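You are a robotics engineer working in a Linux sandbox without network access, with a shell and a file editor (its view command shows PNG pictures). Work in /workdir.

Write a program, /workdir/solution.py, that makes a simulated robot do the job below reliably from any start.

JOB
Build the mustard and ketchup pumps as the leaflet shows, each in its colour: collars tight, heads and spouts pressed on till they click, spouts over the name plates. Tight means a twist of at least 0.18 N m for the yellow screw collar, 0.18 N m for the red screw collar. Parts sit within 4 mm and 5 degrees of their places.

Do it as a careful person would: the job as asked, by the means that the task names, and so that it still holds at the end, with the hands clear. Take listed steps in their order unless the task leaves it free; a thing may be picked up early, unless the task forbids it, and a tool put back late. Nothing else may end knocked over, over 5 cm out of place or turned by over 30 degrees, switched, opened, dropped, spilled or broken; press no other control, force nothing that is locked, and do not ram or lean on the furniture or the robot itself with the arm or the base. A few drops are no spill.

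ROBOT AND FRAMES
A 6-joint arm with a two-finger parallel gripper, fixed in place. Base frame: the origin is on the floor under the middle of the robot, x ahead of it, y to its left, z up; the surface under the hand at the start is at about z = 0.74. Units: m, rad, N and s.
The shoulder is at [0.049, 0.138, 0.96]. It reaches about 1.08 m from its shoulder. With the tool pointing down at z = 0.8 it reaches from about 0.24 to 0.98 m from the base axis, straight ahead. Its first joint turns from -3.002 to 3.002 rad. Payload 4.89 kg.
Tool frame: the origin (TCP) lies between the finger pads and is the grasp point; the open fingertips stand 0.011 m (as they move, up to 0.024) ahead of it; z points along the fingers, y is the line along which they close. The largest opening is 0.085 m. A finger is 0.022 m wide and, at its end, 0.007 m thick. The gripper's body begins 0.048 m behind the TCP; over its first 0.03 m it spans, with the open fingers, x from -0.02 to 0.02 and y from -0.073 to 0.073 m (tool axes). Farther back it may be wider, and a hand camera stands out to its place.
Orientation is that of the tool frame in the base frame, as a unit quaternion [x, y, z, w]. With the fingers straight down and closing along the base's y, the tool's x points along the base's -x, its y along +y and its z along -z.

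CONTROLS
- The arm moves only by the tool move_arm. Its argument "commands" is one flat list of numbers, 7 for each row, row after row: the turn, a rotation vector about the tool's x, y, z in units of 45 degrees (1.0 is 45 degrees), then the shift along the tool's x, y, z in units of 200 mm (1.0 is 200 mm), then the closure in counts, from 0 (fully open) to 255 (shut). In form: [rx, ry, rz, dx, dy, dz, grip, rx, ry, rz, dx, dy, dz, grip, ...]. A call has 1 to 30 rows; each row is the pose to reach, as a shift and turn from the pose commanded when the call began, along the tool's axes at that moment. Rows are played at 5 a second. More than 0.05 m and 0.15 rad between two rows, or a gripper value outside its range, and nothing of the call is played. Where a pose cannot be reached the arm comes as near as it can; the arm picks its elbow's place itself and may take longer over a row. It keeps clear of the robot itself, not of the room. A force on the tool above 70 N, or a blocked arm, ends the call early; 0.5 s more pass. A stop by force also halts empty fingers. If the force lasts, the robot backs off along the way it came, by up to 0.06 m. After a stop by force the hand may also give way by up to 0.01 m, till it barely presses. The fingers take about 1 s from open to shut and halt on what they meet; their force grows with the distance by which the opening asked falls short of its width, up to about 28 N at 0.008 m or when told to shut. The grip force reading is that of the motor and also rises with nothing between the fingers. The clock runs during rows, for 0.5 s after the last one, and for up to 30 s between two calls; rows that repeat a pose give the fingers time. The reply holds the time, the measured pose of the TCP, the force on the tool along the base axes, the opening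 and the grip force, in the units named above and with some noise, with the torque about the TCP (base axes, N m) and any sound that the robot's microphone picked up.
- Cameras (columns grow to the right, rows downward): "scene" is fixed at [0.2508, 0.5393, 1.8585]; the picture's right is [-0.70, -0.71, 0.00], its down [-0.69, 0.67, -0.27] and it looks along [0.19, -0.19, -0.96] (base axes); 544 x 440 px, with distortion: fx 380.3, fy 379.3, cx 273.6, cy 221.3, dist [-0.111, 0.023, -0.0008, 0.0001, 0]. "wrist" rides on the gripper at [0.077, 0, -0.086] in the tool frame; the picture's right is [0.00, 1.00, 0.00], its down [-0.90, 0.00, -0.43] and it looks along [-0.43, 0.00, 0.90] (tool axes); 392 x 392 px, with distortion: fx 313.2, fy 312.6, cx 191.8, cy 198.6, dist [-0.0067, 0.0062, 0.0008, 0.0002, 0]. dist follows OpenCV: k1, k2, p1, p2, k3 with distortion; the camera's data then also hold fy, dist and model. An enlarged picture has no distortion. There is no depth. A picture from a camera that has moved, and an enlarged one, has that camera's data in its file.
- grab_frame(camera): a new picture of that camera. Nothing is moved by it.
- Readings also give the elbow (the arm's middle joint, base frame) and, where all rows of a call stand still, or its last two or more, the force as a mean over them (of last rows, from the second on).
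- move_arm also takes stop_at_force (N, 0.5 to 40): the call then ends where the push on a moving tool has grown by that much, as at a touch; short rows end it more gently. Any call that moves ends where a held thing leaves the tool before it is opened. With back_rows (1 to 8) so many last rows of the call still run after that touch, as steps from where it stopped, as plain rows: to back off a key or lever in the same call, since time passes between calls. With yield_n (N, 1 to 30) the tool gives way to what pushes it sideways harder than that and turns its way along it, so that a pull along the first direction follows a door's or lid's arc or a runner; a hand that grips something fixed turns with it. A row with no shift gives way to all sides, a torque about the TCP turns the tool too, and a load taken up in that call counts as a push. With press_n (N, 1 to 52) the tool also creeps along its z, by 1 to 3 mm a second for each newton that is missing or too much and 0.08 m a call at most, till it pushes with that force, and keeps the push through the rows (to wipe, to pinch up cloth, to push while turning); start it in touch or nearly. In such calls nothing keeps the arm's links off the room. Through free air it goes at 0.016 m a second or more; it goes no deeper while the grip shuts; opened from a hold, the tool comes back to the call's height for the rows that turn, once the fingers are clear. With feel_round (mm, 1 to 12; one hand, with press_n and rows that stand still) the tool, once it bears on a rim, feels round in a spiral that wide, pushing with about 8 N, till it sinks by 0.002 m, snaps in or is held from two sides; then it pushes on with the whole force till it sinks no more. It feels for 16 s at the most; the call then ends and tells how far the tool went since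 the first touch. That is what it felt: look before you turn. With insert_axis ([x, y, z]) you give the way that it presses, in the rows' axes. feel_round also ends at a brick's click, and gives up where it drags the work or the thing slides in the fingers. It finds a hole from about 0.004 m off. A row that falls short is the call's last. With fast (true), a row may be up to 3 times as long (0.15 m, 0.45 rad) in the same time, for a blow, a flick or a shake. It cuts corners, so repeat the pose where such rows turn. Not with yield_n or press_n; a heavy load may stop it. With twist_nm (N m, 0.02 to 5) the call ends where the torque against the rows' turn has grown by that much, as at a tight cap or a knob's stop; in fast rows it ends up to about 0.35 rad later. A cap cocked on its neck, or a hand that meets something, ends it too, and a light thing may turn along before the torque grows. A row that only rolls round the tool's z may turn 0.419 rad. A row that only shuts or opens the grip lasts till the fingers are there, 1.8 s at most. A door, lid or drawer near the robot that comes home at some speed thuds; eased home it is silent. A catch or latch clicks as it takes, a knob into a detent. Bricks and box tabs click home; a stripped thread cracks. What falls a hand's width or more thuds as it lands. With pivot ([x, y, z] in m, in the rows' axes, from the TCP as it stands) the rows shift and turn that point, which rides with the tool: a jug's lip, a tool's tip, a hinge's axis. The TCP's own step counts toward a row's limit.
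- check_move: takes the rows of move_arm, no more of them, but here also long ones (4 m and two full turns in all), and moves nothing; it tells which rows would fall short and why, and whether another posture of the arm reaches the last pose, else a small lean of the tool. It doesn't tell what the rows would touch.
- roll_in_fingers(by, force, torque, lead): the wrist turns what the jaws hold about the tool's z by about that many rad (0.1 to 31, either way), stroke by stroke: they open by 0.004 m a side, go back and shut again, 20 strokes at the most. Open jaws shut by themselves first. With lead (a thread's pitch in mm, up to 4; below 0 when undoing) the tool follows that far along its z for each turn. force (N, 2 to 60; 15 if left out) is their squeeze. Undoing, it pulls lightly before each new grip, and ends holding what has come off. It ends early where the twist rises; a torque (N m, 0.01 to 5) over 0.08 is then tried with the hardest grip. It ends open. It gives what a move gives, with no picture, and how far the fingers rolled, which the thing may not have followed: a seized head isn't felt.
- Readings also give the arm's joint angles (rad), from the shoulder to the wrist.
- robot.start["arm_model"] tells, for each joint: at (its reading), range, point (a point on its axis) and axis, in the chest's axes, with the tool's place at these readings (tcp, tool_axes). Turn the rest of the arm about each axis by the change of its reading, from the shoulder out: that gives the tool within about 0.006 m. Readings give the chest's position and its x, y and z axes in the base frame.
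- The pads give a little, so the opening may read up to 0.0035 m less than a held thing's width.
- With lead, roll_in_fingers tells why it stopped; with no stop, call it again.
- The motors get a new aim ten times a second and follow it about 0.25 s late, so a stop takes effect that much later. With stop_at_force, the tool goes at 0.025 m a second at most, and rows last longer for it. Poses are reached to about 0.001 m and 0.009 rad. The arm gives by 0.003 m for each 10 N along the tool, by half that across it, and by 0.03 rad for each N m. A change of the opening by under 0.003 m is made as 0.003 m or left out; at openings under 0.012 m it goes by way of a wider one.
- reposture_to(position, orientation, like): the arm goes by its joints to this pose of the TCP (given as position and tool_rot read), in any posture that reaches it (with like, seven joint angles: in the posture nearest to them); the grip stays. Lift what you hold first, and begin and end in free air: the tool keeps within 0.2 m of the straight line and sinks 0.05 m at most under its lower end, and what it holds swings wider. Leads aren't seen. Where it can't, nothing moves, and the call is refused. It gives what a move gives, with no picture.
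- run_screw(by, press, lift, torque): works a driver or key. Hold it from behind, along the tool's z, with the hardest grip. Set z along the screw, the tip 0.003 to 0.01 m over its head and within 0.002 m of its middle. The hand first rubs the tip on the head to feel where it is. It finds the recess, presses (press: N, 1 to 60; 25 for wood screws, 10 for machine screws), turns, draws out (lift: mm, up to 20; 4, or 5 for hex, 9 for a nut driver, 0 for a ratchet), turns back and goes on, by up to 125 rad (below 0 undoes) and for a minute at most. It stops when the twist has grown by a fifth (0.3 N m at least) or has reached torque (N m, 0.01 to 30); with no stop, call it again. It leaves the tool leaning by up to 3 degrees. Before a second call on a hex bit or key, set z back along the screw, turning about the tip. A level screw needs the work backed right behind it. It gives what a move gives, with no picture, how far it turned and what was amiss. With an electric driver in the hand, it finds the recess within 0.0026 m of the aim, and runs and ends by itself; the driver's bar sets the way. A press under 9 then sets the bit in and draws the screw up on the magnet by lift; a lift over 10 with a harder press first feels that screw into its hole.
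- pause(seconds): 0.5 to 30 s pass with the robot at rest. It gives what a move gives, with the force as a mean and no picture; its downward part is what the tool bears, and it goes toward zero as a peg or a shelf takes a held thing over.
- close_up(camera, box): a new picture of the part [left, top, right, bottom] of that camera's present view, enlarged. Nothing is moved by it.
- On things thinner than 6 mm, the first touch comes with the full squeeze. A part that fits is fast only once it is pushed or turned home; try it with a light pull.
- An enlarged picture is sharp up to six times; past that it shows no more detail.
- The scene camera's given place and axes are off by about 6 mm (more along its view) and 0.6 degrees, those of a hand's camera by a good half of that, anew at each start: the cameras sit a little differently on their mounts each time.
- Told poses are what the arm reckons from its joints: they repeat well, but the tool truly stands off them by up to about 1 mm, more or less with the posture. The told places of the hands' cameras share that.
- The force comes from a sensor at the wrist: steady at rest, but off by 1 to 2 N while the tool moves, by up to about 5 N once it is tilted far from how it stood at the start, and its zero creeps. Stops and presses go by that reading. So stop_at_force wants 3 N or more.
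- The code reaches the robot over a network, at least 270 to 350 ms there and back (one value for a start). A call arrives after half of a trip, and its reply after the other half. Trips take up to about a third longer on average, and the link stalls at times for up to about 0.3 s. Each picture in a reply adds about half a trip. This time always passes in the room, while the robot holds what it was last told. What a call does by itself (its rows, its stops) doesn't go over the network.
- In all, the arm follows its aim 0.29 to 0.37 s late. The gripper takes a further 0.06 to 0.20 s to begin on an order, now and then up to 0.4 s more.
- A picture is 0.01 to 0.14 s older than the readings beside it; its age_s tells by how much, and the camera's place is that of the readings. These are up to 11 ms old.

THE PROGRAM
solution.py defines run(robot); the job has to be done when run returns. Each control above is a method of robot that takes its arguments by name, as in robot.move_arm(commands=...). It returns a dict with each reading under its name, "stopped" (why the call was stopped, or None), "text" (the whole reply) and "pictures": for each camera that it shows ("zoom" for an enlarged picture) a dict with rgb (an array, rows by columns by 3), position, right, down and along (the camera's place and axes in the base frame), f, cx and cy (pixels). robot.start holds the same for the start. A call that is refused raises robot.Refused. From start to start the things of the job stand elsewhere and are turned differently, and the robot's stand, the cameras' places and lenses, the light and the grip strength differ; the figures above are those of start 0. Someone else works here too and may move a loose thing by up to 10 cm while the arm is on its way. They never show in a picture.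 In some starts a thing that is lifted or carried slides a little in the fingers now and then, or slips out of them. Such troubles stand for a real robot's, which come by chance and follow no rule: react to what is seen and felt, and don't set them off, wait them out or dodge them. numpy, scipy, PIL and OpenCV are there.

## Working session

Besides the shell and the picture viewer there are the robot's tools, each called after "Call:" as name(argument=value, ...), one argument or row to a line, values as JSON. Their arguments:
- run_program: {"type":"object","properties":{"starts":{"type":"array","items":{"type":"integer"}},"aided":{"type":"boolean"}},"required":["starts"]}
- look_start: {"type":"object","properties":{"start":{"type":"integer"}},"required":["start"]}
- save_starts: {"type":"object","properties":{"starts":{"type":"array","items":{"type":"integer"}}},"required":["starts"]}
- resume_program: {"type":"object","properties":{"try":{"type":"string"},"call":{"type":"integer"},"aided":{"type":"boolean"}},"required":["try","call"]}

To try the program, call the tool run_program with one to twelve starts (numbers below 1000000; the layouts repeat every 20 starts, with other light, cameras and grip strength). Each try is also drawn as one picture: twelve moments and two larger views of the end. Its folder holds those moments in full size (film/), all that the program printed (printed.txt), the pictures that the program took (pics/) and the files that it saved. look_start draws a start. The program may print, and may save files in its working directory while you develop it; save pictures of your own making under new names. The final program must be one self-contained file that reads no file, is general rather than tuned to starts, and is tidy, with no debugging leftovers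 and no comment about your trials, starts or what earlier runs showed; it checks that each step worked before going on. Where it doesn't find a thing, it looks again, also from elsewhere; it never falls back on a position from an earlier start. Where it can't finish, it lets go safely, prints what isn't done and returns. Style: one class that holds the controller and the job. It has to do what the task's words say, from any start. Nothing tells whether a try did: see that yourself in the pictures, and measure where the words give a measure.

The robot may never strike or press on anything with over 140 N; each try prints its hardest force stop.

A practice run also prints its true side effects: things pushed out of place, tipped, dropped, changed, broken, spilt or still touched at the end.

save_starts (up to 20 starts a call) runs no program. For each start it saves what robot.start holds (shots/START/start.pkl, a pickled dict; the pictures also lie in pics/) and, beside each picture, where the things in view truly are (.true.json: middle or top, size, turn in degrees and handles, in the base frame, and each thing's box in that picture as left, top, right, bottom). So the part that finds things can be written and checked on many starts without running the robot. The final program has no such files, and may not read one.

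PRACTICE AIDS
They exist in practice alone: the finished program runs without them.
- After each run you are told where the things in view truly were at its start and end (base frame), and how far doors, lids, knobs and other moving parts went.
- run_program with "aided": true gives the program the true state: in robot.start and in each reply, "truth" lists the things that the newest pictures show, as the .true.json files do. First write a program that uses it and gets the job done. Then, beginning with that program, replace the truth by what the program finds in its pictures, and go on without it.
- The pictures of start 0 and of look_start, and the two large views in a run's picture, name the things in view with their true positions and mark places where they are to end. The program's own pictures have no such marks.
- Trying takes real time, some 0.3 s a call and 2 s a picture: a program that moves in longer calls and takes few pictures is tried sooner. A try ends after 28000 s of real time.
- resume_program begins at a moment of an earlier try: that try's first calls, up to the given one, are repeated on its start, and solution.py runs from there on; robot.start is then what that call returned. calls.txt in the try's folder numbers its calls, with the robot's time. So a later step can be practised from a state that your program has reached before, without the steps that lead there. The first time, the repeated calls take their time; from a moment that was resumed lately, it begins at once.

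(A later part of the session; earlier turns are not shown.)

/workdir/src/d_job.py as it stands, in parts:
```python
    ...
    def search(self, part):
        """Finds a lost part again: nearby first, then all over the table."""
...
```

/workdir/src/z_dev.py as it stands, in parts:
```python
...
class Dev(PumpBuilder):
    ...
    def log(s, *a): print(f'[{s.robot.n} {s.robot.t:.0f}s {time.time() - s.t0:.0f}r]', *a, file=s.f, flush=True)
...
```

```bash
cd /workdir; sed -n 330,610p src/d_job.py
```

```text
        self.move(backed(part.pose @ hold.tool, 0.05))
        self.confirm(part, self.photo())
        if self.move(part.pose @ hold.tool, force=8)['stopped']:
            part.lost = True
            raise RuntimeError(f'the fingers met something at the {part.kind}')
        self.confirm(part, self.photo(part), shift=1.5)
        if np.linalg.norm((self.tool - part.pose @ hold.tool)[:3, 3]) > 1.2 * MM:
            self.move(part.pose @ hold.tool, force=8)
        self.set_grip(hold.width - SQUEEZE if hold.width > SQUEEZE + 13 * MM else 0)
        if abs(self.opening - hold.width + 1 * MM) > 4 * MM:
            self.set_grip(hold.width + hold.spare)
            part.lost = True
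            raise RuntimeError(f'the fingers did not close on the {part.kind}')
        self.held, self.hold = part, hold
        hold.as_taken, hold.origin = hold.tool, part.pose

    def pick(self, part, hold):
        self.take(part, hold)
        self.move(lifted(self.tool, 0.045))

    def measure_hold(self, view, enough=0.52):
        """Finds how the part sits in the fingers, allowing for more slide till the match is enough."""
        part = self.held
        pivot = self.tool.copy()
        pivot[:3, 3] = carried(part.pose, self.hold.centre[None])[0]
        fits = []
        for spread in ((1.5, 0.7, 1.5, 0.7, 2, 2), (5, 1, 5, 1, 8, 2), (8, 1, 8, 3, 16, 3)):
            part.pose = self.tool @ inverse(self.hold.as_taken)
            fits.append((self.fit(part, [view], spread, pivot) - 0.03 * len(fits), part.pose))
            if fits[-1][0] > enough:
                break
        match, frame = max(fits, key=lambda fit: fit[0])
        if match < 0.33:
            raise RuntimeError(f'the {part.kind} is not seen in the fingers')
        part.pose, self.hold.tool = frame, inverse(frame) @ self.tool

    def insert(self, colour, offset, enough):
        """Brings the held part over its seat and lowers it; tells whether it went in."""
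        part, plan = self.held, STEPS[self.held.kind]
        parent = self.pumps[colour][plan.parent]
        cost, yaw = self.landing(part, self.hold, colour)
        if cost == np.inf:
            raise RuntimeError(f'there is no room to put the {part.kind} in')

        def over_seat(height):
            return pose((*offset, height)) @ self.seat(part.kind, colour) @ yawed(yaw) @ self.hold.tool

        self.travel(backed(over_seat(plan.stroke), 0.06))
        view = self.photo(part, parent)
        self.measure_hold(view, enough)
        self.confirm(parent, view, shift=1.5, strict=False)
        self.settle(over_seat(plan.stroke))
        self.move(over_seat(-4 * MM), force=8)
        self.move(self.tool)
        if part.pose[2, 3] > plan.seat + plan.slack and not part.clicked:
            self.move(over_seat(plan.stroke))
            return False
        return True

    def press(self):
        """Pushes the held part down on its seat till it clicks."""
        part = self.held
        tool = lifted(self.tool, STEPS[part.kind].seat - 16 * MM - part.pose[2, 3])
        for force in (26, 38):
            if not part.clicked:
                self.move(tool, force=force)
        self.move(self.tool)

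    def release(self):
        self.held = None
        self.set_grip(self.hold.width + min(self.hold.spare, 14 * MM))
        self.back_off(0.08)

    def lower_to(self, place):
        """Brings the held part down to a pose; tells whether it got there."""
        tool = place @ self.hold.tool
        self.travel(lifted(tool, 0.045))
        self.move(lifted(tool, -8 * MM), force=6)
        return self.tool[2, 3] < tool[2, 3] + 10 * MM

    def put_back(self):
        """Puts the held part back where it was taken, or else on a clear part of the table."""
        part = self.held
        if not self.lower_to(self.hold.origin):
            self.move(lifted(self.tool, 0.03))
            for turn in (pose(turn=turn_of(part.pose)), pose(turn=45 * DEG * self.hold.tool[:3, 1])):
                if (place := self.free_place(part, self.hold, turn)) is not None:
                    self.lower_to(place)
                    break
            part.lost = True
        self.release()

    def drag(self, part):
        """Draws a part that cannot be taken into the open, with the fingertips pressed on its top."""
        opening = 60 * MM if part.kind == 'well' else 0
        path = self.drag_path(part, opening)
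        self.set_grip(opening)
        self.travel(lifted(path[0], 0.04))
        part.lost = True
        if self.move(lifted(path[0], -8 * MM), force=4)['stopped']:
            path = lifted(path, self.tool[2, 3] - path[0, 2, 3])
            self.play(np.concatenate([path[:1]] * 4 + [path]), press_n=12,
                      insert_axis=(-self.tool[2, :3]).tolist())
            self.aim = self.tool
        self.move(lifted(self.tool, 0.04), force=20)

    def shift(self, part):
        """Moves a part that cannot go straight to its seat into the open, as upright as it can be.

        Where the part cannot be taken at all, a neighbour in the way is moved, or it is dragged out.
        """
        holds = self.holds_for(part)
        for incline in (*SHIFT_INCLINES.get(part.kind, (0, 90)), None):
            if incline is None:
                options = [(hold, pose(turn=turn_of(part.pose))) for hold in holds]
            else:
                options = [(hold, pose(turn=angle * DEG * hold.tool[:3, 1])) for hold in holds
                           for angle in {incline, -incline} if abs(hold.tool[2, 1]) < 0.5]
            options = [(hold.cost + (tilt / (30 * DEG)) ** 2, hold, turn) for hold, turn in options
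                       if (tilt := angle_between((turn @ hold.tool)[:3, 2], -UP)) < STEEPEST]
            for _, hold, turn in sorted(options, key=lambda option: option[0])[:60]:
                if (place := self.free_place(part, hold, turn)) is not None:
                    self.pick(part, hold)
                    self.measure_hold(self.photo(part))
                    self.lower_to(place)
                    self.release()
                    part.lost = place[2, 2] < 0.99
                    return
        for other in sorted(self.others(part, *self.built()), key=lambda other: self.gap(part, other)):
            if other.kind in STEPS and other.kind not in BLOCK_HOLES and self.holds_for(other):
                other.lost = True
                in_the_way = len(self.holds_for(part)) > len(holds)
                other.lost = False
                if in_the_way:
                    self.shift(other)
                    return
        self.drag(part)

    def leave(self, part):
        """Lets go of a part on its seat and looks how it sits."""
        self.release()
        if not STEPS[part.kind].click:
            part.pose[2, 3] = min(part.pose[2, 3], STEPS[part.kind].seat + 1 * MM)
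        self.confirm(part, self.photo(part), shift=0.8, rise=2.5)

    def fit_part(self, part, hold, colour):
        """Takes a part from where it is and puts it on its seat; a head is pressed on at once."""
        self.pick(part, hold)
        offsets = [(0, 0)] + [(size * np.cos(angle), size * np.sin(angle))
                              for size in (1.5 * MM, 3 * MM) for angle in np.arange(4) * np.pi / 2]
        if not any(self.insert(colour, offset, enough) for offset in offsets for enough in (0.52, 0.36)):
            raise RuntimeError(f'the {part.kind} did not go in')
        if part.kind == 'head':
            self.press()
        self.leave(part)

    def press_home(self, part, colour):
        """Presses a part on till it clicks, a spout aimed over its name plate; tells whether it is so."""
        def is_home():
            error = inverse(self.seat(part.kind, colour)) @ part.pose
            return part.clicked and (part.kind == 'head' or abs(yaw_of(error)) < 3 * DEG)

        if not is_home():
            if not (hold := self.choose_hold(part, colour)):
                raise RuntimeError(f'there is no room to press the {part.kind} on')
            self.take(part, hold)
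            yaw = yaw_of(part.pose if part.kind == 'head' else self.seat(part.kind, colour))
            socket = pose((0, 0, 19 * MM))
            self.move(pose((part.pose @ socket)[:3, 3], (0, 0, yaw)) @ inverse(socket) @ hold.tool)
            self.press()
            self.leave(part)
        return is_home()

    def tighten(self, collar, colour):
        """Screws a collar down; tells whether it is tight."""
        point, width, depth, closings = GRIPS['collar'][0]
        neck = self.seat('barrel', colour)
        neck[2, 3] = collar.pose[2, 3] + point[2] * MM - depth * MM + finger_reach(width * MM)
        tools = neck @ closings @ DOWNWARD
        near = [collar, *self.pumps[colour].values()]
        room = np.min([self.clearance(tools @ yawed(turn), 66 * MM, close_to=near)
                       for turn in np.linspace(0, 2.6, 8)], axis=0)
        cost = self.effort(tools, room) + 10 * (arm_at(tools).roll > 0.2)
        if cost.min() == np.inf:
            raise RuntimeError('there is no room to turn the collar')
        tool = tools[cost.argmin()]
        self.set_grip(64 * MM)
        self.travel(backed(tool, 0.06))
        self.move(tool, force=8)
        self.settle(tool)
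        reply = self.note(self.robot.roll_in_fingers(by=16, force=15, torque=TIGHT_TWIST, lead=THREAD_PITCH))
        self.aim = self.tool
        self.back_off(0.08)
        collar.pose[2, 3] = TIGHT_COLLAR_SEAT + 2 * MM
        self.confirm(collar, self.photo(collar), shift=0.8, rise=2.5)
        return 'rose to the torque' in reply['text'] and collar.pose[2, 3] < TIGHT_COLLAR_SEAT + 3.5 * MM

    def recover(self):
        """After a trouble: puts back what is held, or draws the empty hand back a little."""
        if self.held and self.held.clicked:
            self.release()
        elif self.held:
            self.put_back()
        elif self.tool[2, 3] < TABLE + 0.2:
            self.back_off(0.05)

    def advance(self, kind, colour):
        """Does the next thing that a step needs, and notes the step as done when it is."""
        if any(thing.lost for thing in self.built()):
            self.search_stand()
            return
        for thing in self.things:
            if thing.lost:
                self.search(thing)
        if (kind, colour) not in self.chosen:
            loose = [thing for thing in self.others(*self.chosen.values())
                     if thing.kind == kind and thing.colour in (None, colour)]
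            self.chosen[kind, colour] = max(loose, key=lambda thing: thing.pose[1, 3])
        part = self.chosen[kind, colour]
        if not self.in_place(part, colour):
            if hold := self.choose_hold(part, colour):
                self.fit_part(part, hold, colour)
            else:
                self.shift(part)
        fasten = {'collar': self.tighten, 'head': self.press_home, 'spout': self.press_home}.get(kind)
        if self.in_place(part, colour) and (not fasten or fasten(part, colour)):
            self.pumps[colour][kind] = part

    def steps_left(self):
        return [(kind, colour) for kind in STEPS for colour in COLOURS if kind not in self.pumps[colour]]

    def build(self):
        """Works through the leaflet, taking a step up again after whatever goes wrong.

        A pump with a step that keeps failing is given up; the other one is still finished.
        """
        rounds, given_up, troubled = Counter(), set(), False
        while left := [(kind, colour) for kind, colour in self.steps_left() if colour not in given_up]:
            kind, colour = left[0]
            try:
                if troubled:
                    self.recover()
                troubled = False
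                self.advance(kind, colour)
            except (RuntimeError, self.robot.Refused) as trouble:
                print(f'{colour} {kind}: {trouble}')
                troubled = True
            rounds[kind, colour] += 1
            if rounds[kind, colour] >= MOST_ROUNDS and kind not in self.pumps[colour]:
                given_up.add(colour)

    def clear_hand(self):
        """Lowers what is still held till it rests, lets go and lifts the hand clear."""
        if self.held:
            self.move(lifted(self.tool, TABLE - self.tool[2, 3]), force=6)
            self.release()
        self.move(self.raised(self.tool, TABLE + 0.3))

    def run(self):
        troubles = (RuntimeError, LookupError, self.robot.Refused)
        try:
            self.survey()
            self.build()
        except troubles as trouble:
            print(f'Stopped: {trouble}.')
        left = ', '.join(f'{colour} {kind}' for kind, colour in self.steps_left())
        print(f'Not done: {left}.' if left else 'Both pumps are built.')
        try:
            self.clear_hand()
        except troubles as trouble:
            print(f'The hand could not be lifted clear: {trouble}.')


def run(robot):
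    PumpBuilder(robot).run()
```

```bash
cd /workdir; ls runs | tail -20; grep -nE "fit plate|fit well|NOTE|TROUBLE|hold cost|insert|set_down|STEP" runs/031_start6/log.txt | cut -c1-220 | sed -n 1,140p
```

```text
028_start46
028_start47
028_start48
028_start49
029_start13
029_start4
029_start5
029_start9
030_start50
030_start51
030_start52
030_start53
030_start54
030_start55
030_start56
030_start57
031_start14
031_start18
031_start2
031_start6
24:[67 158s 310r] NOTE lay well 75
25:[67 158s 310r]  hold cost 6.43 centre [  0.   -46.75  84.  ] yaw 180 spare 20 tilt 20 roll -0.69 at [0.5, 0.705, 0.838]
26:[73 178s 329r]   fit well v22 m=0.72 paint=0.85  d [0.09 0.94 0.05] [ 0.01  0.01 -0.67] truth_err [0.48 0.42 0.55] yaw 0.3 tilt 0.0/0 
27:[76 184s 336r]   fit well v23 m=0.56 paint=0.78  d [ 0.12 -0.02  0.02] [ 0.01 -0.01  0.87] truth_err [0.6  0.4  0.56] yaw 1.2 tilt 0.0/0 
28:[80 189s 342r]   fit well v24 m=0.56 paint=0.70 hand d [-0.18  0.03 -0.19] [ 0.   -0.17 -0.12] truth_err [-0.12  0.51  0.32] yaw 0.5 tilt 0.1/0 
29:[80 189s 342r]  set_down [0.34 0.67 0.77]
33:[105 266s 488r]   fit well v28 m=0.44 paint=0.79  d [-0.56 -0.71 -0.  ] [ 0.    0.   -0.44] truth_err [ 0.8  -0.46  0.14] yaw -14.0 tilt 89.9/90 
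34:[105 266s 488r] NOTE search_at well [0.38 0.66 0.78] True 0.31/0.00 at [382, 660, 768] inc 90 truth_err [ 0.8  -0.46  0.14] yaw -14.0 tilt 89.9/90
35:[105 266s 488r] NOTE drag well
40:[131 375s 697r]   fit well v34 m=0.44 paint=0.79  d [-0.26  0.3  -0.  ] [ 0.   -0.    0.14] truth_err [ 1.21 -0.28  0.08] yaw 55.9 tilt 89.9/90 
41:[131 375s 697r] NOTE search_at well [0.38 0.66 0.77] True 0.31/0.00 at [350, 596, 768] inc 90 truth_err [ 1.21 -0.28  0.08] yaw -34.1 tilt 89.9/90
42:[131 375s 697r] NOTE dragged [-31.59 -63.82  -0.06]
43:[131 375s 697r] STEP well red
44:[131 375s 698r]  hold cost 10.74 centre [  0.   -46.75  84.  ] yaw 180 spare 20 tilt 60 roll 0.43 at [0.391, 0.542, 0.776]
45:[138 395s 715r]   fit well v37 m=0.57 paint=0.90  d [ 0.75 -0.9   0.04] [0.04 0.99 0.36] truth_err [ 1.95 -1.18  0.12] yaw 9.6 tilt 90.9/90 
46:[141 400s 721r]   fit well v38 m=0.54 paint=0.97  d [ 0.16  0.52 -0.  ] [-0.27 -0.16  0.75] truth_err [ 2.11 -0.66  0.11] yaw 29.4 tilt 90.7/90 
47:[149 413s 740r]   fit well v39 m=0.57 paint=0.95 hand d [ 1.07 -0.11  0.71] [-0.02 -1.23 -0.55] truth_err [ 0.14 -0.6   1.77] yaw 0.8 tilt 1.5/1 
50:[152 421s 750r]  insert True [0 0] dz 2.4 w 3.1
51:[156 425s 756r]   fit well v40 m=0.78 paint=0.97  d [ 0.24 -0.18 -0.73] [0.15 0.2  0.29] truth_err [ 1.33 -0.4   0.76] yaw 0.3 tilt 0.4/0 
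52:[156 425s 759r] NOTE lay plate 90
53:[156 425s 759r]  hold cost 3.04 centre [ 0.  0. 13.] yaw -90 spare 20 tilt 40 roll -2.67 at [0.614, -0.052, 0.764]
54:[163 441s 772r]   fit plate v41 m=0.64 paint=0.90  d [-0.05  0.48  0.09] [-0.03 -0.02 -0.27] truth_err [ 1.46  0.21 -0.91] yaw -0.6 tilt 0.0/0 
55:[166 446s 778r]   fit plate v42 m=0.60 paint=0.84  d [-0.21  0.27  0.53] [ 0.07  0.02 -0.02] truth_err [ 1.25  0.47 -0.38] yaw -0.6 tilt 0.0/0 
56:[170 452s 787r]   fit plate v43 m=0.64 paint=0.82 hand d [-0.18 -0.3  -0.31] [ 0.03 -0.48 -0.16] truth_err [ 0.87 -0.21 -0.64] yaw -0.2 tilt 0.5/0 
57:[170 452s 787r]  set_down [ 0.62 -0.09  0.79]
61:[195 529s 952r]   fit plate v47 m=0.38 paint=0.81  d [ 0.23 -0.36  0.  ] [ 0.    0.   -0.03] truth_err [1.39 0.26 0.01] yaw 0.2 tilt 90.0/90 
62:[195 529s 952r] NOTE search_at plate [ 0.62 -0.1   0.79] True 0.39/0.00 at [621, -99, 789] inc 90 truth_err [1.39 0.26 0.01] yaw 0.2 tilt 90.0/90
63:[195 529s 953r] NOTE lay plate 170
64:[195 529s 953r]  hold cost 2.97 centre [ 0.  0. 13.] yaw -90 spare 20 tilt 40 roll -2.08 at [0.619, -0.088, 0.801]
65:[201 547s 969r]   fit plate v50 m=0.54 paint=0.74  d [-0.3   0.05 -0.01] [-0.38 -0.21  0.04] truth_err [1.08 0.32 0.01] yaw 0.3 tilt 89.6/90 
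66:[204 552s 974r]   fit plate v51 m=0.73 paint=0.81  d [-0.29  0.62 -0.01] [0.13 0.06 0.04] truth_err [ 0.79  0.93 -0.  ] yaw 0.3 tilt 89.7/90 
67:[208 558s 982r]   fit plate v52 m=0.76 paint=0.78 hand d [-0.14  0.02  0.13] [ 0.    0.1  -0.11] truth_err [-0.23  0.5  -0.41] yaw 0.4 tilt 89.5/90 
68:[208 558s 982r]  set_down [ 0.62 -0.1   0.77]
72:[233 633s 1160r]   fit plate v56 m=0.39 paint=0.85  d [0.44 0.33 0.  ] [ 0.    0.   -0.36] truth_err [ 1.76 -0.51 -0.92] yaw -0.2 tilt 169.5/167 
73:[233 633s 1160r] NOTE search_at plate [ 0.62 -0.1   0.76] True 0.39/0.00 at [622, -108, 753] inc 170 truth_err [ 1.76 -0.51 -0.92] yaw -0.2 tilt 169.5/167
74:[233 633s 1160r] STEP plate red
75:[233 633s 1163r] NOTE shift plate
76:[233 633s 1165r]  hold cost 2.40 centre [ 0.  0. 13.] yaw -90 spare 20 tilt 35 roll -1.78 at [0.622, -0.099, 0.766]
77:[239 652s 1181r]   fit plate v59 m=0.58 paint=0.86  d [-0.84  0.21  0.02] [ 0.58 -0.06  0.79] truth_err [ 0.92 -0.3  -0.9 ] yaw 0.6 tilt 169.0/167 
78:[242 657s 1186r]   fit plate v60 m=0.59 paint=0.81  d [-0.26  0.17  0.03] [-0.03 -0.19  0.14] truth_err [ 0.66 -0.13 -0.87] yaw 0.7 tilt 169.0/167 
79:[246 663s 1191r]   fit plate v61 m=0.61 paint=0.77 hand d [ 0.58 -0.75 -0.52] [ 0.27  0.06 -0.94] truth_err [ 0.86 -0.03 -0.4 ] yaw 0.5 tilt 168.8/167 
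80:[246 663s 1191r]  set_down [ 0.61 -0.11  0.79]
82:[250 673s 1200r] STEP plate red
85:[270 736s 1355r]   fit plate v65 m=0.43 paint=0.89  d [ 0.96 -0.46 -0.  ] [-0.   -0.   -0.78] truth_err [ 1.84 -0.66 -0.93] yaw -0.5 tilt 169.5/167 
86:[270 736s 1355r] NOTE search_at plate [ 0.62 -0.1   0.79] True 0.39/0.00 at [648, -73, 755] inc 167 truth_err [ 0.95 -0.2   1.22] yaw 0.3 tilt 167.3/167
87:[270 736s 1357r] NOTE shift plate
88:[270 736s 1361r]  hold cost 2.95 centre [  0. -14.  13.] yaw -90 spare 20 tilt 22 roll -0.97 at [0.642, -0.079, 0.767]
89:[276 758s 1376r]   fit plate v68 m=0.76 paint=0.77  d [ 0.28  0.52 -0.03] [ 0.39 -0.29  0.14] truth_err [1.24 0.32 1.19] yaw 0.4 tilt 166.9/167 
90:[279 763s 1380r]   fit plate v69 m=0.72 paint=0.78  d [0.07 0.13 0.  ] [-0.23  0.11  0.12] truth_err [1.31 0.45 1.19] yaw 0.6 tilt 167.1/167 
91:[283 768s 1386r]   fit plate v70 m=0.66 paint=0.68 hand d [ 0.25 -0.77  0.02] [ 0.08  0.36 -0.79] truth_err [1.7  0.09 1.23] yaw 0.3 tilt 167.5/167 
92:[283 768s 1386r]  set_down [ 0.61 -0.11  0.79]
94:[287 778s 1395r] STEP plate red
97:[307 842s 1525r]   fit plate v74 m=0.49 paint=0.84  d [0.01 0.03 0.  ] [-0.    0.    0.01] truth_err [ 0.35 -0.87  0.03] yaw 0.2 tilt 90.1/90 
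98:[307 842s 1525r] NOTE search_at plate [ 0.62 -0.1   0.79] True 0.39/0.00 at [621, -99, 789] inc 90 truth_err [ 0.35 -0.87  0.03] yaw 0.2 tilt 90.1/90
99:[307 842s 1527r]  hold cost 3.88 centre [ 0. 30. 13.] yaw 90 spare 20 tilt 40 roll -0.82 at [0.628, -0.093, 0.831]
100:[313 860s 1539r]   fit plate v77 m=0.56 paint=0.77  d [ 0.11 -0.26 -0.03] [-0.35  0.36  0.5 ] truth_err [ 0.45 -1.13  0.01] yaw 0.7 tilt 90.6/90 
101:[316 866s 1544r]   fit plate v78 m=0.45 paint=0.70  d [ 0.37  0.55 -0.1 ] [-0.04  0.06 -0.1 ] truth_err [ 0.82 -0.58 -0.09] yaw 0.6 tilt 90.7/90 
102:[322 878s 1563r]   fit plate v79 m=0.41 paint=0.79 hand d [1.11 0.03 0.82] [-0.05 -0.98  0.48] truth_err [0.29 0.31 0.11] yaw -0.1 tilt 0.6/0 
103:[322 878s 1563r]   fit plate v79 m=0.44 paint=0.79 hand d [-1.78 -0.03  3.44] [ 0.06 -4.34  0.21] truth_err [ 0.44 -3.43  2.37] yaw -0.0 tilt 4.0/0 
104:[322 878s 1564r]   fit plate v79 m=0.47 paint=0.27 hand d [19.31  0.86 -2.78] [-0.07  0.38  0.4 ] truth_err [  0.59  14.84 -12.14] yaw -0.1 tilt 0.8/0 
105:[322 878s 1564r]   fit well v79 m=0.58 paint=0.94  d [ 0.51 -1.38 -0.01] [ 0.03  0.01 -0.39] truth_err [ 1.85 -1.81  0.76] yaw -0.1 tilt 0.4/0 
106:[327 888s 1578r]  insert True [0 0] dz -3.5 w 58.0
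107:[331 892s 1583r]   fit plate v80 m=0.43 paint=0.48  d [-0.63 -0.12  3.9 ] [ 1.11  0.2  -2.14] truth_err [ 0.29 13.08 -5.62] yaw -3.1 tilt 1.3/6 
108:[331 892s 1592r] NOTE lay barrel 50
109:[331 892s 1592r]  hold cost 0.91 centre [  0.    0.  113.5] yaw 180 spare 20 tilt 25 roll 0.49 at [0.628, 0.432, 0.871]
113:[344 919s 1610r]  set_down [0.33 0.5  0.75]
117:[368 989s 1702r] NOTE search_at barrel [0.38 0.5  0.78] True 0.24/0.00 at [367, 539, 754] inc 88 truth_err [ 2.31  0.27 -0.08] yaw 0.0 tilt 87.6/88
118:[368 989s 1702r] NOTE drag barrel
123:[394 1090s 1841r] NOTE search_at barrel [0.37 0.54 0.75] True 0.24/0.00 at [324, 489, 754] inc 88 truth_err [ 2.47  0.03 -0.1 ] yaw -0.0 tilt 87.6/88
124:[394 1090s 1841r] NOTE dragged [-42.83 -50.24  -0.02]
125:[394 1090s 1841r] STEP barrel red
126:[394 1090s 1844r]  hold cost 2.32 centre [  0.    0.  113.5] yaw 180 spare 20 tilt 43 roll 0.34 at [0.39, 0.501, 0.77]
130:[410 1124s 1880r]   fit plate v98 m=0.26 paint=0.73  d [4.26 0.66 0.15] [ 0.01  0.04 -3.69] truth_err [ 4.54 13.73 -5.47] yaw -6.8 tilt 1.3/6 
132:[415 1132s 1890r]  insert False [0 0] dz 117.2 w 32.5
134:[418 1136s 1896r]   fit plate v99 m=0.26 paint=0.74  d [3.   1.17 0.11] [ 0.    0.03 -3.47] truth_err [ 2.27 14.25 -5.51] yaw -6.6 tilt 1.3/6 
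136:[422 1142s 1904r]  insert False [0 0] dz 117.3 w 32.5
139:[425 1145s 1910r]   fit plate v100 m=0.28 paint=0.76  d [ 2.82 -0.79  0.1 ] [ 0.01  0.03 -2.  ] truth_err [ 2.11 12.28 -5.52] yaw -5.1 tilt 1.3/6 
141:[431 1155s 1921r]  insert False [1.5 0. ] dz 117.6 w 32.5
143:[434 1158s 1928r]   fit plate v101 m=0.25 paint=0.75  d [ 4.05 -0.83  0.15] [ 0.02  0.04 -3.41] truth_err [ 4.33 12.24 -5.47] yaw -6.5 tilt 1.3/6 
145:[440 1167s 1940r]  insert False [1.5 0. ] dz 117.7 w 32.5
148:[443 1170s 1946r]   fit plate v102 m=0.26 paint=0.74  d [2.19 1.28 0.08] [-0.01  0.03 -1.03] truth_err [ 2.48 14.36 -5.54] yaw -4.1 tilt 1.3/6 
150:[449 1180s 1956r]  insert False [0.  1.5] dz 117.2 w 32.5
152:[452 1183s 1965r]   fit plate v103 m=0.26 paint=0.74  d [0.93 1.23 0.04] [-0.    0.01 -2.83] truth_err [ 1.21 14.31 -5.58] yaw -5.9 tilt 1.3/6 
154:[458 1192s 1980r]  insert False [0.  1.5] dz 117.5 w 32.5
158:[461 1195s 1986r]   fit plate v104 m=0.24 paint=0.76  d [ 0.8  -0.7   0.02] [-0.    0.01  0.52] truth_err [ 1.1  12.39 -5.6 ] yaw -2.6 tilt 1.3/6 
160:[467 1205s 1998r]  insert False [-1.5  0. ] dz 117.1 w 32.5
162:[470 1208s 2003r]   fit plate v105 m=0.29 paint=0.75  d [ 0.91 -0.63  0.02] [-0.    0.01  0.07] truth_err [ 1.2  12.46 -5.6 ] yaw -3.0 tilt 1.3/6 
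164:[474 1215s 2011r]  insert False [-1.5  0. ] dz 117.0 w 32.5
166:[477 1218s 2016r]   fit plate v106 m=0.28 paint=0.75  d [ 1.93 -0.59  0.06] [ 0.02  0.03 -0.74] truth_err [ 2.23 12.49 -5.56] yaw -3.8 tilt 1.3/6 
168:[483 1227s 2025r]  insert False [-0.  -1.5] dz 117.9 w 32.5
170:[486 1230s 2030r]   fit plate v107 m=0.31 paint=0.73  d [-0.31 -0.87 -0.  ] [-0.   -0.    0.07] truth_err [-0.02 12.21 -5.62] yaw -3.0 tilt 1.3/6 
172:[492 1239s 2039r]  insert False [-0.  -1.5] dz 117.5 w 32.5
174:[495 1242s 2045r]   fit plate v108 m=0.28 paint=0.74  d [ 3.17 -0.07  0.12] [ 0.    0.04 -3.16] truth_err [ 3.45 13.   -5.5 ] yaw -6.3 tilt 1.3/6 
176:[499 1249s 2051r]  insert False [3. 0.] dz 117.7 w 32.5
178:[502 1252s 2056r]   fit plate v109 m=0.27 paint=0.75  d [ 4.58 -0.94  0.16] [ 0.03  0.06 -3.94] truth_err [ 4.86 12.13 -5.46] yaw -7.0 tilt 1.3/6 
180:[508 1260s 2064r]  insert False [3. 0.] dz 117.7 w 32.5
182:[511 1264s 2069r]   fit plate v110 m=0.26 paint=0.73  d [1.19 2.27 0.04] [-0.01  0.02 -2.55] truth_err [ 1.47 15.35 -5.58] yaw -5.7 tilt 1.3/6 
184:[517 1273s 2084r]  insert False [0. 3.] dz 117.0 w 32.5
186:[520 1276s 2089r]   fit plate v111 m=0.26 paint=0.73  d [0.42 2.85 0.02] [-0.03  0.01 -1.1 ] truth_err [ 0.71 15.94 -5.6 ] yaw -3.2 tilt 1.2/6 
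188:[526 1285s 2101r]  insert False [0. 3.] dz 117.7 w 31.9
190:[529 1288s 2107r]   fit plate v112 m=0.29 paint=0.72  d [-1.25 -1.17 -0.03] [ 0.02 -0.02  1.85] truth_err [-0.96 11.91 -5.65] yaw -0.3 tilt 1.3/6 
192:[535 1297s 2121r]  insert False [-3.  0.] dz 117.7 w 31.9
194:[538 1300s 2129r]   fit plate v113 m=0.30 paint=0.77  d [-1.49 -0.96 -0.05] [-0.   -0.02  0.73] truth_err [-1.2  12.13 -5.67] yaw -2.4 tilt 1.3/6 
196:[543 1308s 2141r]  insert False [-3.  0.] dz 117.1 w 31.9
198:[546 1312s 2146r]   fit plate v114 m=0.30 paint=0.78  d [ 0.86 -3.32  0.03] [ 0.04  0.01 -0.98] truth_err [ 1.14  9.75 -5.59] yaw -4.1 tilt 1.3/6 
200:[552 1321s 2160r]  insert False [-0. -3.] dz 117.0 w 31.9
202:[555 1324s 2166r]   fit plate v115 m=0.26 paint=0.78  d [ 2.39 -3.5   0.08] [ 0.05  0.03 -2.43] truth_err [ 1.67  9.57 -5.54] yaw -4.5 tilt 1.3/6 
204:[561 1333s 2179r]  insert False [-0. -3.] dz 116.9 w 31.9
205:[561 1333s 2179r] TROUBLE RuntimeError: the barrel did not go in
206:[561 1333s 2179r]  set_down [0.27 0.48 0.75]
208:[567 1346s 2194r] STEP barrel red
209:[567 1346s 2197r]  hold cost 2.56 centre [  0.    0.  113.5] yaw 180 spare 20 tilt 46 roll 0.31 at [0.391, 0.502, 0.77]
213:[583 1372s 2224r]   fit plate v118 m=0.18 paint=0.76  d [-1.84 -1.03 -0.07] [-0.01 -0.02  1.6 ] truth_err [-2.55 12.06 -5.69] yaw -0.5 tilt 1.3/6 
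215:[588 1380s 2237r]  insert False [0 0] dz 117.7 w 32.5
217:[591 1383s 2244r]   fit plate v119 m=0.22 paint=0.74  d [ 2.52 -0.14  0.08] [ 0.01  0.03 -4.4 ] truth_err [ 2.79 12.93 -5.54] yaw -6.5 tilt 1.3/6 
219:[596 1391s 2256r]  insert False [0 0] dz 117.7 w 32.5
221:[599 1394s 2262r]   fit plate v120 m=0.25 paint=0.73  d [3.96 0.92 0.13] [ 0.01  0.05 -4.63] truth_err [ 4.24 13.99 -5.49] yaw -6.7 tilt 1.3/6 
223:[604 1402s 2275r]  insert False [1.5 0. ] dz 117.2 w 32.5
225:[607 1405s 2283r]   fit plate v121 m=0.19 paint=0.77  d [ 3.44 -1.07  0.12] [0.02 0.03 0.64] truth_err [ 3.74 12.   -5.5 ] yaw -1.5 tilt 1.3/6 
227:[613 1414s 2298r]  insert False [1.5 0. ] dz 117.3 w 32.5
229:[616 1418s 2303r]   fit plate v122 m=0.25 paint=0.73  d [3.64 1.86 0.12] [ 0.    0.04 -3.7 ] truth_err [ 3.92 14.94 -5.5 ] yaw -5.8 tilt 1.3/6 
231:[622 1427s 2318r]  insert False [0.  1.5] dz 117.3 w 32.5
233:[625 1430s 2324r]   fit plate v123 m=0.24 paint=0.75  d [3.29 2.36 0.1 ] [-0.01  0.04 -2.36] truth_err [ 3.58 15.44 -5.52] yaw -4.5 tilt 1.3/6 
235:[631 1440s 2341r]  insert False [0.  1.5] dz 116.9 w 32.5
237:[634 1443s 2349r]   fit plate v124 m=0.27 paint=0.77  d [ 2.7  -1.11  0.08] [0.01 0.03 0.27] truth_err [ 3.   11.97 -5.54] yaw -1.8 tilt 1.3/6 
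239:[638 1449s 2358r]  insert False [-1.5  0. ] dz 116.8 w 32.5
241:[641 1452s 2366r]   fit plate v125 m=0.24 paint=0.77  d [ 2.22 -0.84  0.06] [-0.    0.02  0.63] truth_err [ 2.52 12.24 -5.56] yaw -1.5 tilt 1.3/6 
243:[647 1462s 2379r]  insert False [-1.5  0. ] dz 117.3 w 32.5
245:[650 1464s 2386r]   fit plate v126 m=0.28 paint=0.76  d [ 2.91 -1.16  0.09] [ 0.01  0.02 -0.75] truth_err [ 3.2  11.92 -5.53] yaw -3.9 tilt 1.3/6 
247:[655 1472s 2400r]  insert False [-0.  -1.5] dz 117.3 w 32.5
249:[658 1476s 2407r]   fit plate v127 m=0.26 paint=0.73  d [1.94 1.03 0.07] [ 0.01  0.02 -3.81] truth_err [ 2.21 14.1  -5.56] yaw -5.9 tilt 1.3/6 
251:[664 1485s 2423r]  insert False [-0.  -1.5] dz 117.5 w 32.5
253:[667 1488s 2429r]   fit plate v128 m=0.24 paint=0.70  d [4.26 1.88 0.14] [ 0.    0.05 -4.77] truth_err [ 4.53 14.95 -5.48] yaw -6.9 tilt 1.3/6 
255:[673 1497s 2443r]  insert False [3. 0.] dz 117.0 w 32.5
257:[676 1500s 2450r]   fit plate v129 m=0.16 paint=0.74  d [-0.41 -0.96 -0.03] [-0.   -0.01  1.12] truth_err [-0.12 12.12 -5.65] yaw -2.0 tilt 1.3/6 
259:[682 1509s 2463r]  insert False [3. 0.] dz 117.4 w 32.5
261:[685 1512s 2470r]   fit plate v130 m=0.24 paint=0.75  d [2.46 3.41 0.09] [-0.02  0.02 -1.32] truth_err [ 2.75 16.5  -5.54] yaw -3.4 tilt 1.3/6 
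263:[691 1522s 2482r]  insert False [0. 3.] dz 117.0 w 32.5
265:[694 1524s 2489r]   fit plate v131 m=0.26 paint=0.73  d [1.71 3.04 0.06] [-0.01  0.03 -3.34] truth_err [ 1.99 16.12 -5.57] yaw -5.4 tilt 1.3/6 
267:[700 1534s 2502r]  insert False [0. 3.] dz 118.0 w 32.5
```

```bash
cd /workdir; cat > s1.py <<'E'
import re,glob,collections,numpy as np
post=collections.defaultdict(list); par=collections.defaultdict(list); multi=[]
for f in sorted(glob.glob('runs/0[23]*_start*/log.txt')):
    if int(f[5:8])<22: continue
    L=open(f).read().split('\n'); last=None; grp=[]
    for i,l in enumerate(L):
        m=re.search(r'fit (\w+) (v\d+) m=([\d.]+) paint=([\d.]+) (hand)? ?d \[(.*?)\] \[(.*?)\](.*)',l)
        if ' insert True' in l: last='ins'; continue
        if m:
            k,v,mm,p,h,d,r,rest=m.groups(); d=np.array(d.split(),float); r=np.array(r.split(),float)
            if h:
                if grp and grp[-1][1]!=v: 
                    if len(grp)>1: multi.append((f,grp))
                    grp=[]
                grp.append((k,v,float(mm),float(p),d,r,rest)); last='hand'
            else:
                if len(grp)>1: multi.append((f,grp))
                grp=[]
                if last=='ins': post[k].append((float(mm),float(p),d[2],f[5:16],v))
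                elif last=='hand' and i+1<len(L) and any(' insert' in x for x in L[i+1:i+3]): par[k].append((float(mm),float(p),f[5:16],v))
                last=None
for k,v in post.items():
    v.sort(); print('POST',k,len(v),'m',[x[0] for x in v[:8]],'med',v[len(v)//2][0],'paint',sorted(x[1] for x in v)[:6],'dz',np.round(np.percentile([x[2] for x in v],[0,5,50,95,100]),1), v[0][3:],v[1][3:])
for k,v in par.items():
    v=[x for x in v if '031_start6' not in x[2]]; v.sort(); print('PAR',k,len(v),'m',[x[0] for x in v[:12]],'med',v[len(v)//2][0],'paint',sorted(x[1] for x in v)[:6])
print(len(multi))
for f,g in multi:
    if '031_start6' in f and g[0][0]=='barrel': continue
    e=lambda r: (re.search(r'truth_err \[(.*?)\]',r) and round(float(np.linalg.norm(np.array(re.search(r'truth_err \[(.*?)\]',r)[1].split(),float))),1))
    print(f[5:16],g[0][0],g[0][1],' | '.join(f"m{x[2]:.2f} p{x[3]:.2f} d{np.linalg.norm(x[4]):.0f} r{np.linalg.norm(x[5]):.0f} e{e(x[6])}" for x in g))
E
python3 s1.py | cut -c1-230 | head -150
```

```text
POST well 66 m [0.65, 0.68, 0.69, 0.7, 0.7, 0.7, 0.71, 0.71] med 0.78 paint [0.9, 0.9, 0.91, 0.91, 0.91, 0.91] dz [-1.4 -1.1 -0.6  0.1  0.3] ('029_start9/', 'v54') ('031_start14', 'v40')
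POST plate 58 m [0.43, 0.61, 0.62, 0.62, 0.63, 0.63, 0.63, 0.63] med 0.7 paint [0.48, 0.73, 0.73, 0.74, 0.76, 0.76] dz [-1.4 -1.3 -0.8 -0.2  3.9] ('031_start6/', 'v80') ('030_start57', 'v37')
POST barrel 44 m [0.77, 0.82, 0.83, 0.83, 0.83, 0.84, 0.84, 0.85] med 0.88 paint [0.77, 0.78, 0.78, 0.79, 0.79, 0.8] dz [-1.  -0.9 -0.   0.4  0.6] ('031_start18', 'v101') ('027_start11', 'v48')
POST plunger 44 m [0.57, 0.6, 0.61, 0.62, 0.62, 0.62, 0.62, 0.63] med 0.65 paint [0.35, 0.35, 0.35, 0.35, 0.35, 0.35] dz [-0.5 -0.2 -0.   0.3  1.3] ('031_start6/', 'v292') ('026_start28', 'v56')
POST collar 42 m [0.62, 0.66, 0.68, 0.7, 0.7, 0.71, 0.72, 0.72] med 0.76 paint [0.88, 0.89, 0.89, 0.89, 0.89, 0.89] dz [-0.5 -0.4  0.1  0.7  1.4] ('024_start20', 'v58') ('024_start20', 'v63')
POST head 41 m [0.76, 0.78, 0.82, 0.83, 0.84, 0.84, 0.85, 0.86] med 0.89 paint [0.89, 0.91, 0.92, 0.93, 0.93, 0.94] dz [-1.2 -1.1 -0.2  0.7  1. ] ('031_start6/', 'v328') ('028_start47', 'v71')
POST spout 49 m [0.4, 0.42, 0.48, 0.48, 0.51, 0.51, 0.51, 0.52] med 0.7 paint [0.57, 0.61, 0.73, 0.73, 0.73, 0.74] dz [-1.4 -0.6  0.4  2.   3.1] ('031_start6/', 'v347') ('028_start49', 'v94')
PAR stand 82 m [0.7, 0.73, 0.75, 0.75, 0.76, 0.76, 0.76, 0.76, 0.77, 0.78, 0.78, 0.79] med 0.88 paint [0.4, 0.41, 0.42, 0.44, 0.45, 0.45]
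PAR well 59 m [0.37, 0.38, 0.39, 0.4, 0.41, 0.42, 0.42, 0.42, 0.43, 0.44, 0.45, 0.45] med 0.53 paint [0.37, 0.4, 0.42, 0.42, 0.43, 0.43]
PAR plate 129 m [0.55, 0.55, 0.56, 0.56, 0.56, 0.57, 0.57, 0.58, 0.58, 0.58, 0.59, 0.59] med 0.69 paint [0.53, 0.54, 0.54, 0.55, 0.56, 0.56]
PAR barrel 43 m [0.0, 0.52, 0.61, 0.63, 0.64, 0.65, 0.7, 0.74, 0.74, 0.74, 0.75, 0.75] med 0.8 paint [0.35, 0.4, 0.4, 0.48, 0.56, 0.78]
PAR plunger 59 m [0.45, 0.47, 0.49, 0.5, 0.5, 0.5, 0.51, 0.52, 0.52, 0.52, 0.53, 0.53] med 0.58 paint [0.28, 0.35, 0.35, 0.35, 0.35, 0.35]
37
022_start2/ plate v69 m0.00 p0.68 d0 r0 e2.1 | m0.00 p0.68 d0 r0 e2.1 | m0.00 p0.68 d0 r0 e2.1
023_start2/ plate v49 m0.43 p0.64 d1 r2 e2.9 | m0.55 p0.69 d6 r11 e7.1
023_start6/ plate v57 m0.51 p0.65 d1 r0 e2.5 | m0.55 p0.86 d4 r0 e1.5
024_start20 spout v75 m0.41 p0.39 d0 r0 eNone | m0.47 p0.72 d1 r3 eNone | m0.40 p0.16 d17 r4 eNone
024_start20 spout v86 m0.48 p0.53 d1 r0 eNone | m0.70 p0.66 d2 r1 eNone
024_start20 spout v93 m0.38 p0.73 d0 r0 eNone | m0.41 p0.76 d0 r2 eNone | m0.40 p0.57 d6 r21 eNone
024_start21 spout v84 m0.45 p0.62 d0 r0 eNone | m0.55 p0.70 d0 r3 eNone
024_start33 spout v81 m0.45 p0.72 d1 r0 eNone | m0.57 p0.84 d2 r2 eNone
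026_start7/ head v77 m0.49 p0.67 d0 r1 e8.5 | m0.87 p0.81 d9 r0 e1.0
027_start10 plunger v78 m0.35 p0.58 d2 r1 e14.8 | m0.28 p0.25 d12 r16 e13.2 | m0.66 p0.81 d16 r0 e2.2
027_start10 spout v190 m0.44 p0.82 d1 r2 e1.8 | m0.59 p0.84 d3 r1 e2.2
027_start11 plunger v111 m0.51 p0.91 d1 r0 e2.5 | m0.63 p0.91 d4 r4 e2.1
028_start44 spout v74 m0.51 p0.28 d0 r1 eNone | m0.59 p0.34 d3 r6 eNone
028_start47 spout v78 m0.41 p0.29 d1 r1 eNone | m0.42 p0.33 d3 r2 eNone | m0.44 p0.33 d11 r5 eNone
028_start49 spout v74 m0.50 p0.22 d1 r1 eNone | m0.58 p0.29 d2 r4 eNone
028_start49 spout v101 m0.43 p0.18 d1 r1 eNone | m0.50 p0.26 d2 r8 eNone | m0.37 p0.24 d12 r3 eNone
028_start49 spout v105 m0.51 p0.31 d0 r1 eNone | m0.59 p0.32 d3 r1 eNone
029_start13 spout v55 m0.52 p0.77 d1 r1 e2.3 | m0.58 p0.75 d1 r1 e1.7
029_start4/ spout v63 m0.39 p0.67 d1 r1 e2.7 | m0.49 p0.72 d2 r1 e3.6 | m0.43 p0.62 d6 r16 e9.0
030_start50 plunger v48 m0.43 p0.72 d2 r1 eNone | m0.64 p0.83 d10 r1 eNone
030_start50 head v70 m0.46 p0.85 d2 r0 eNone | m0.79 p0.91 d4 r0 eNone
030_start55 well v38 m0.51 p0.93 d1 r1 eNone | m0.57 p0.92 d1 r1 eNone
030_start57 spout v81 m0.49 p0.76 d1 r0 eNone | m0.57 p0.82 d2 r1 eNone
031_start18 plate v60 m0.24 p0.66 d0 r0 e14.8 | m0.43 p0.65 d13 r5 e2.2 | m0.74 p0.75 d13 r2 e3.4
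031_start18 plate v78 m0.36 p0.40 d3 r2 e11.2 | m0.53 p0.66 d4 r6 e6.9 | m0.56 p0.73 d9 r6 e1.4
031_start6/ plate v79 m0.41 p0.79 d1 r1 e0.4 | m0.44 p0.79 d4 r4 e4.2 | m0.47 p0.27 d20 r1 e19.2
```

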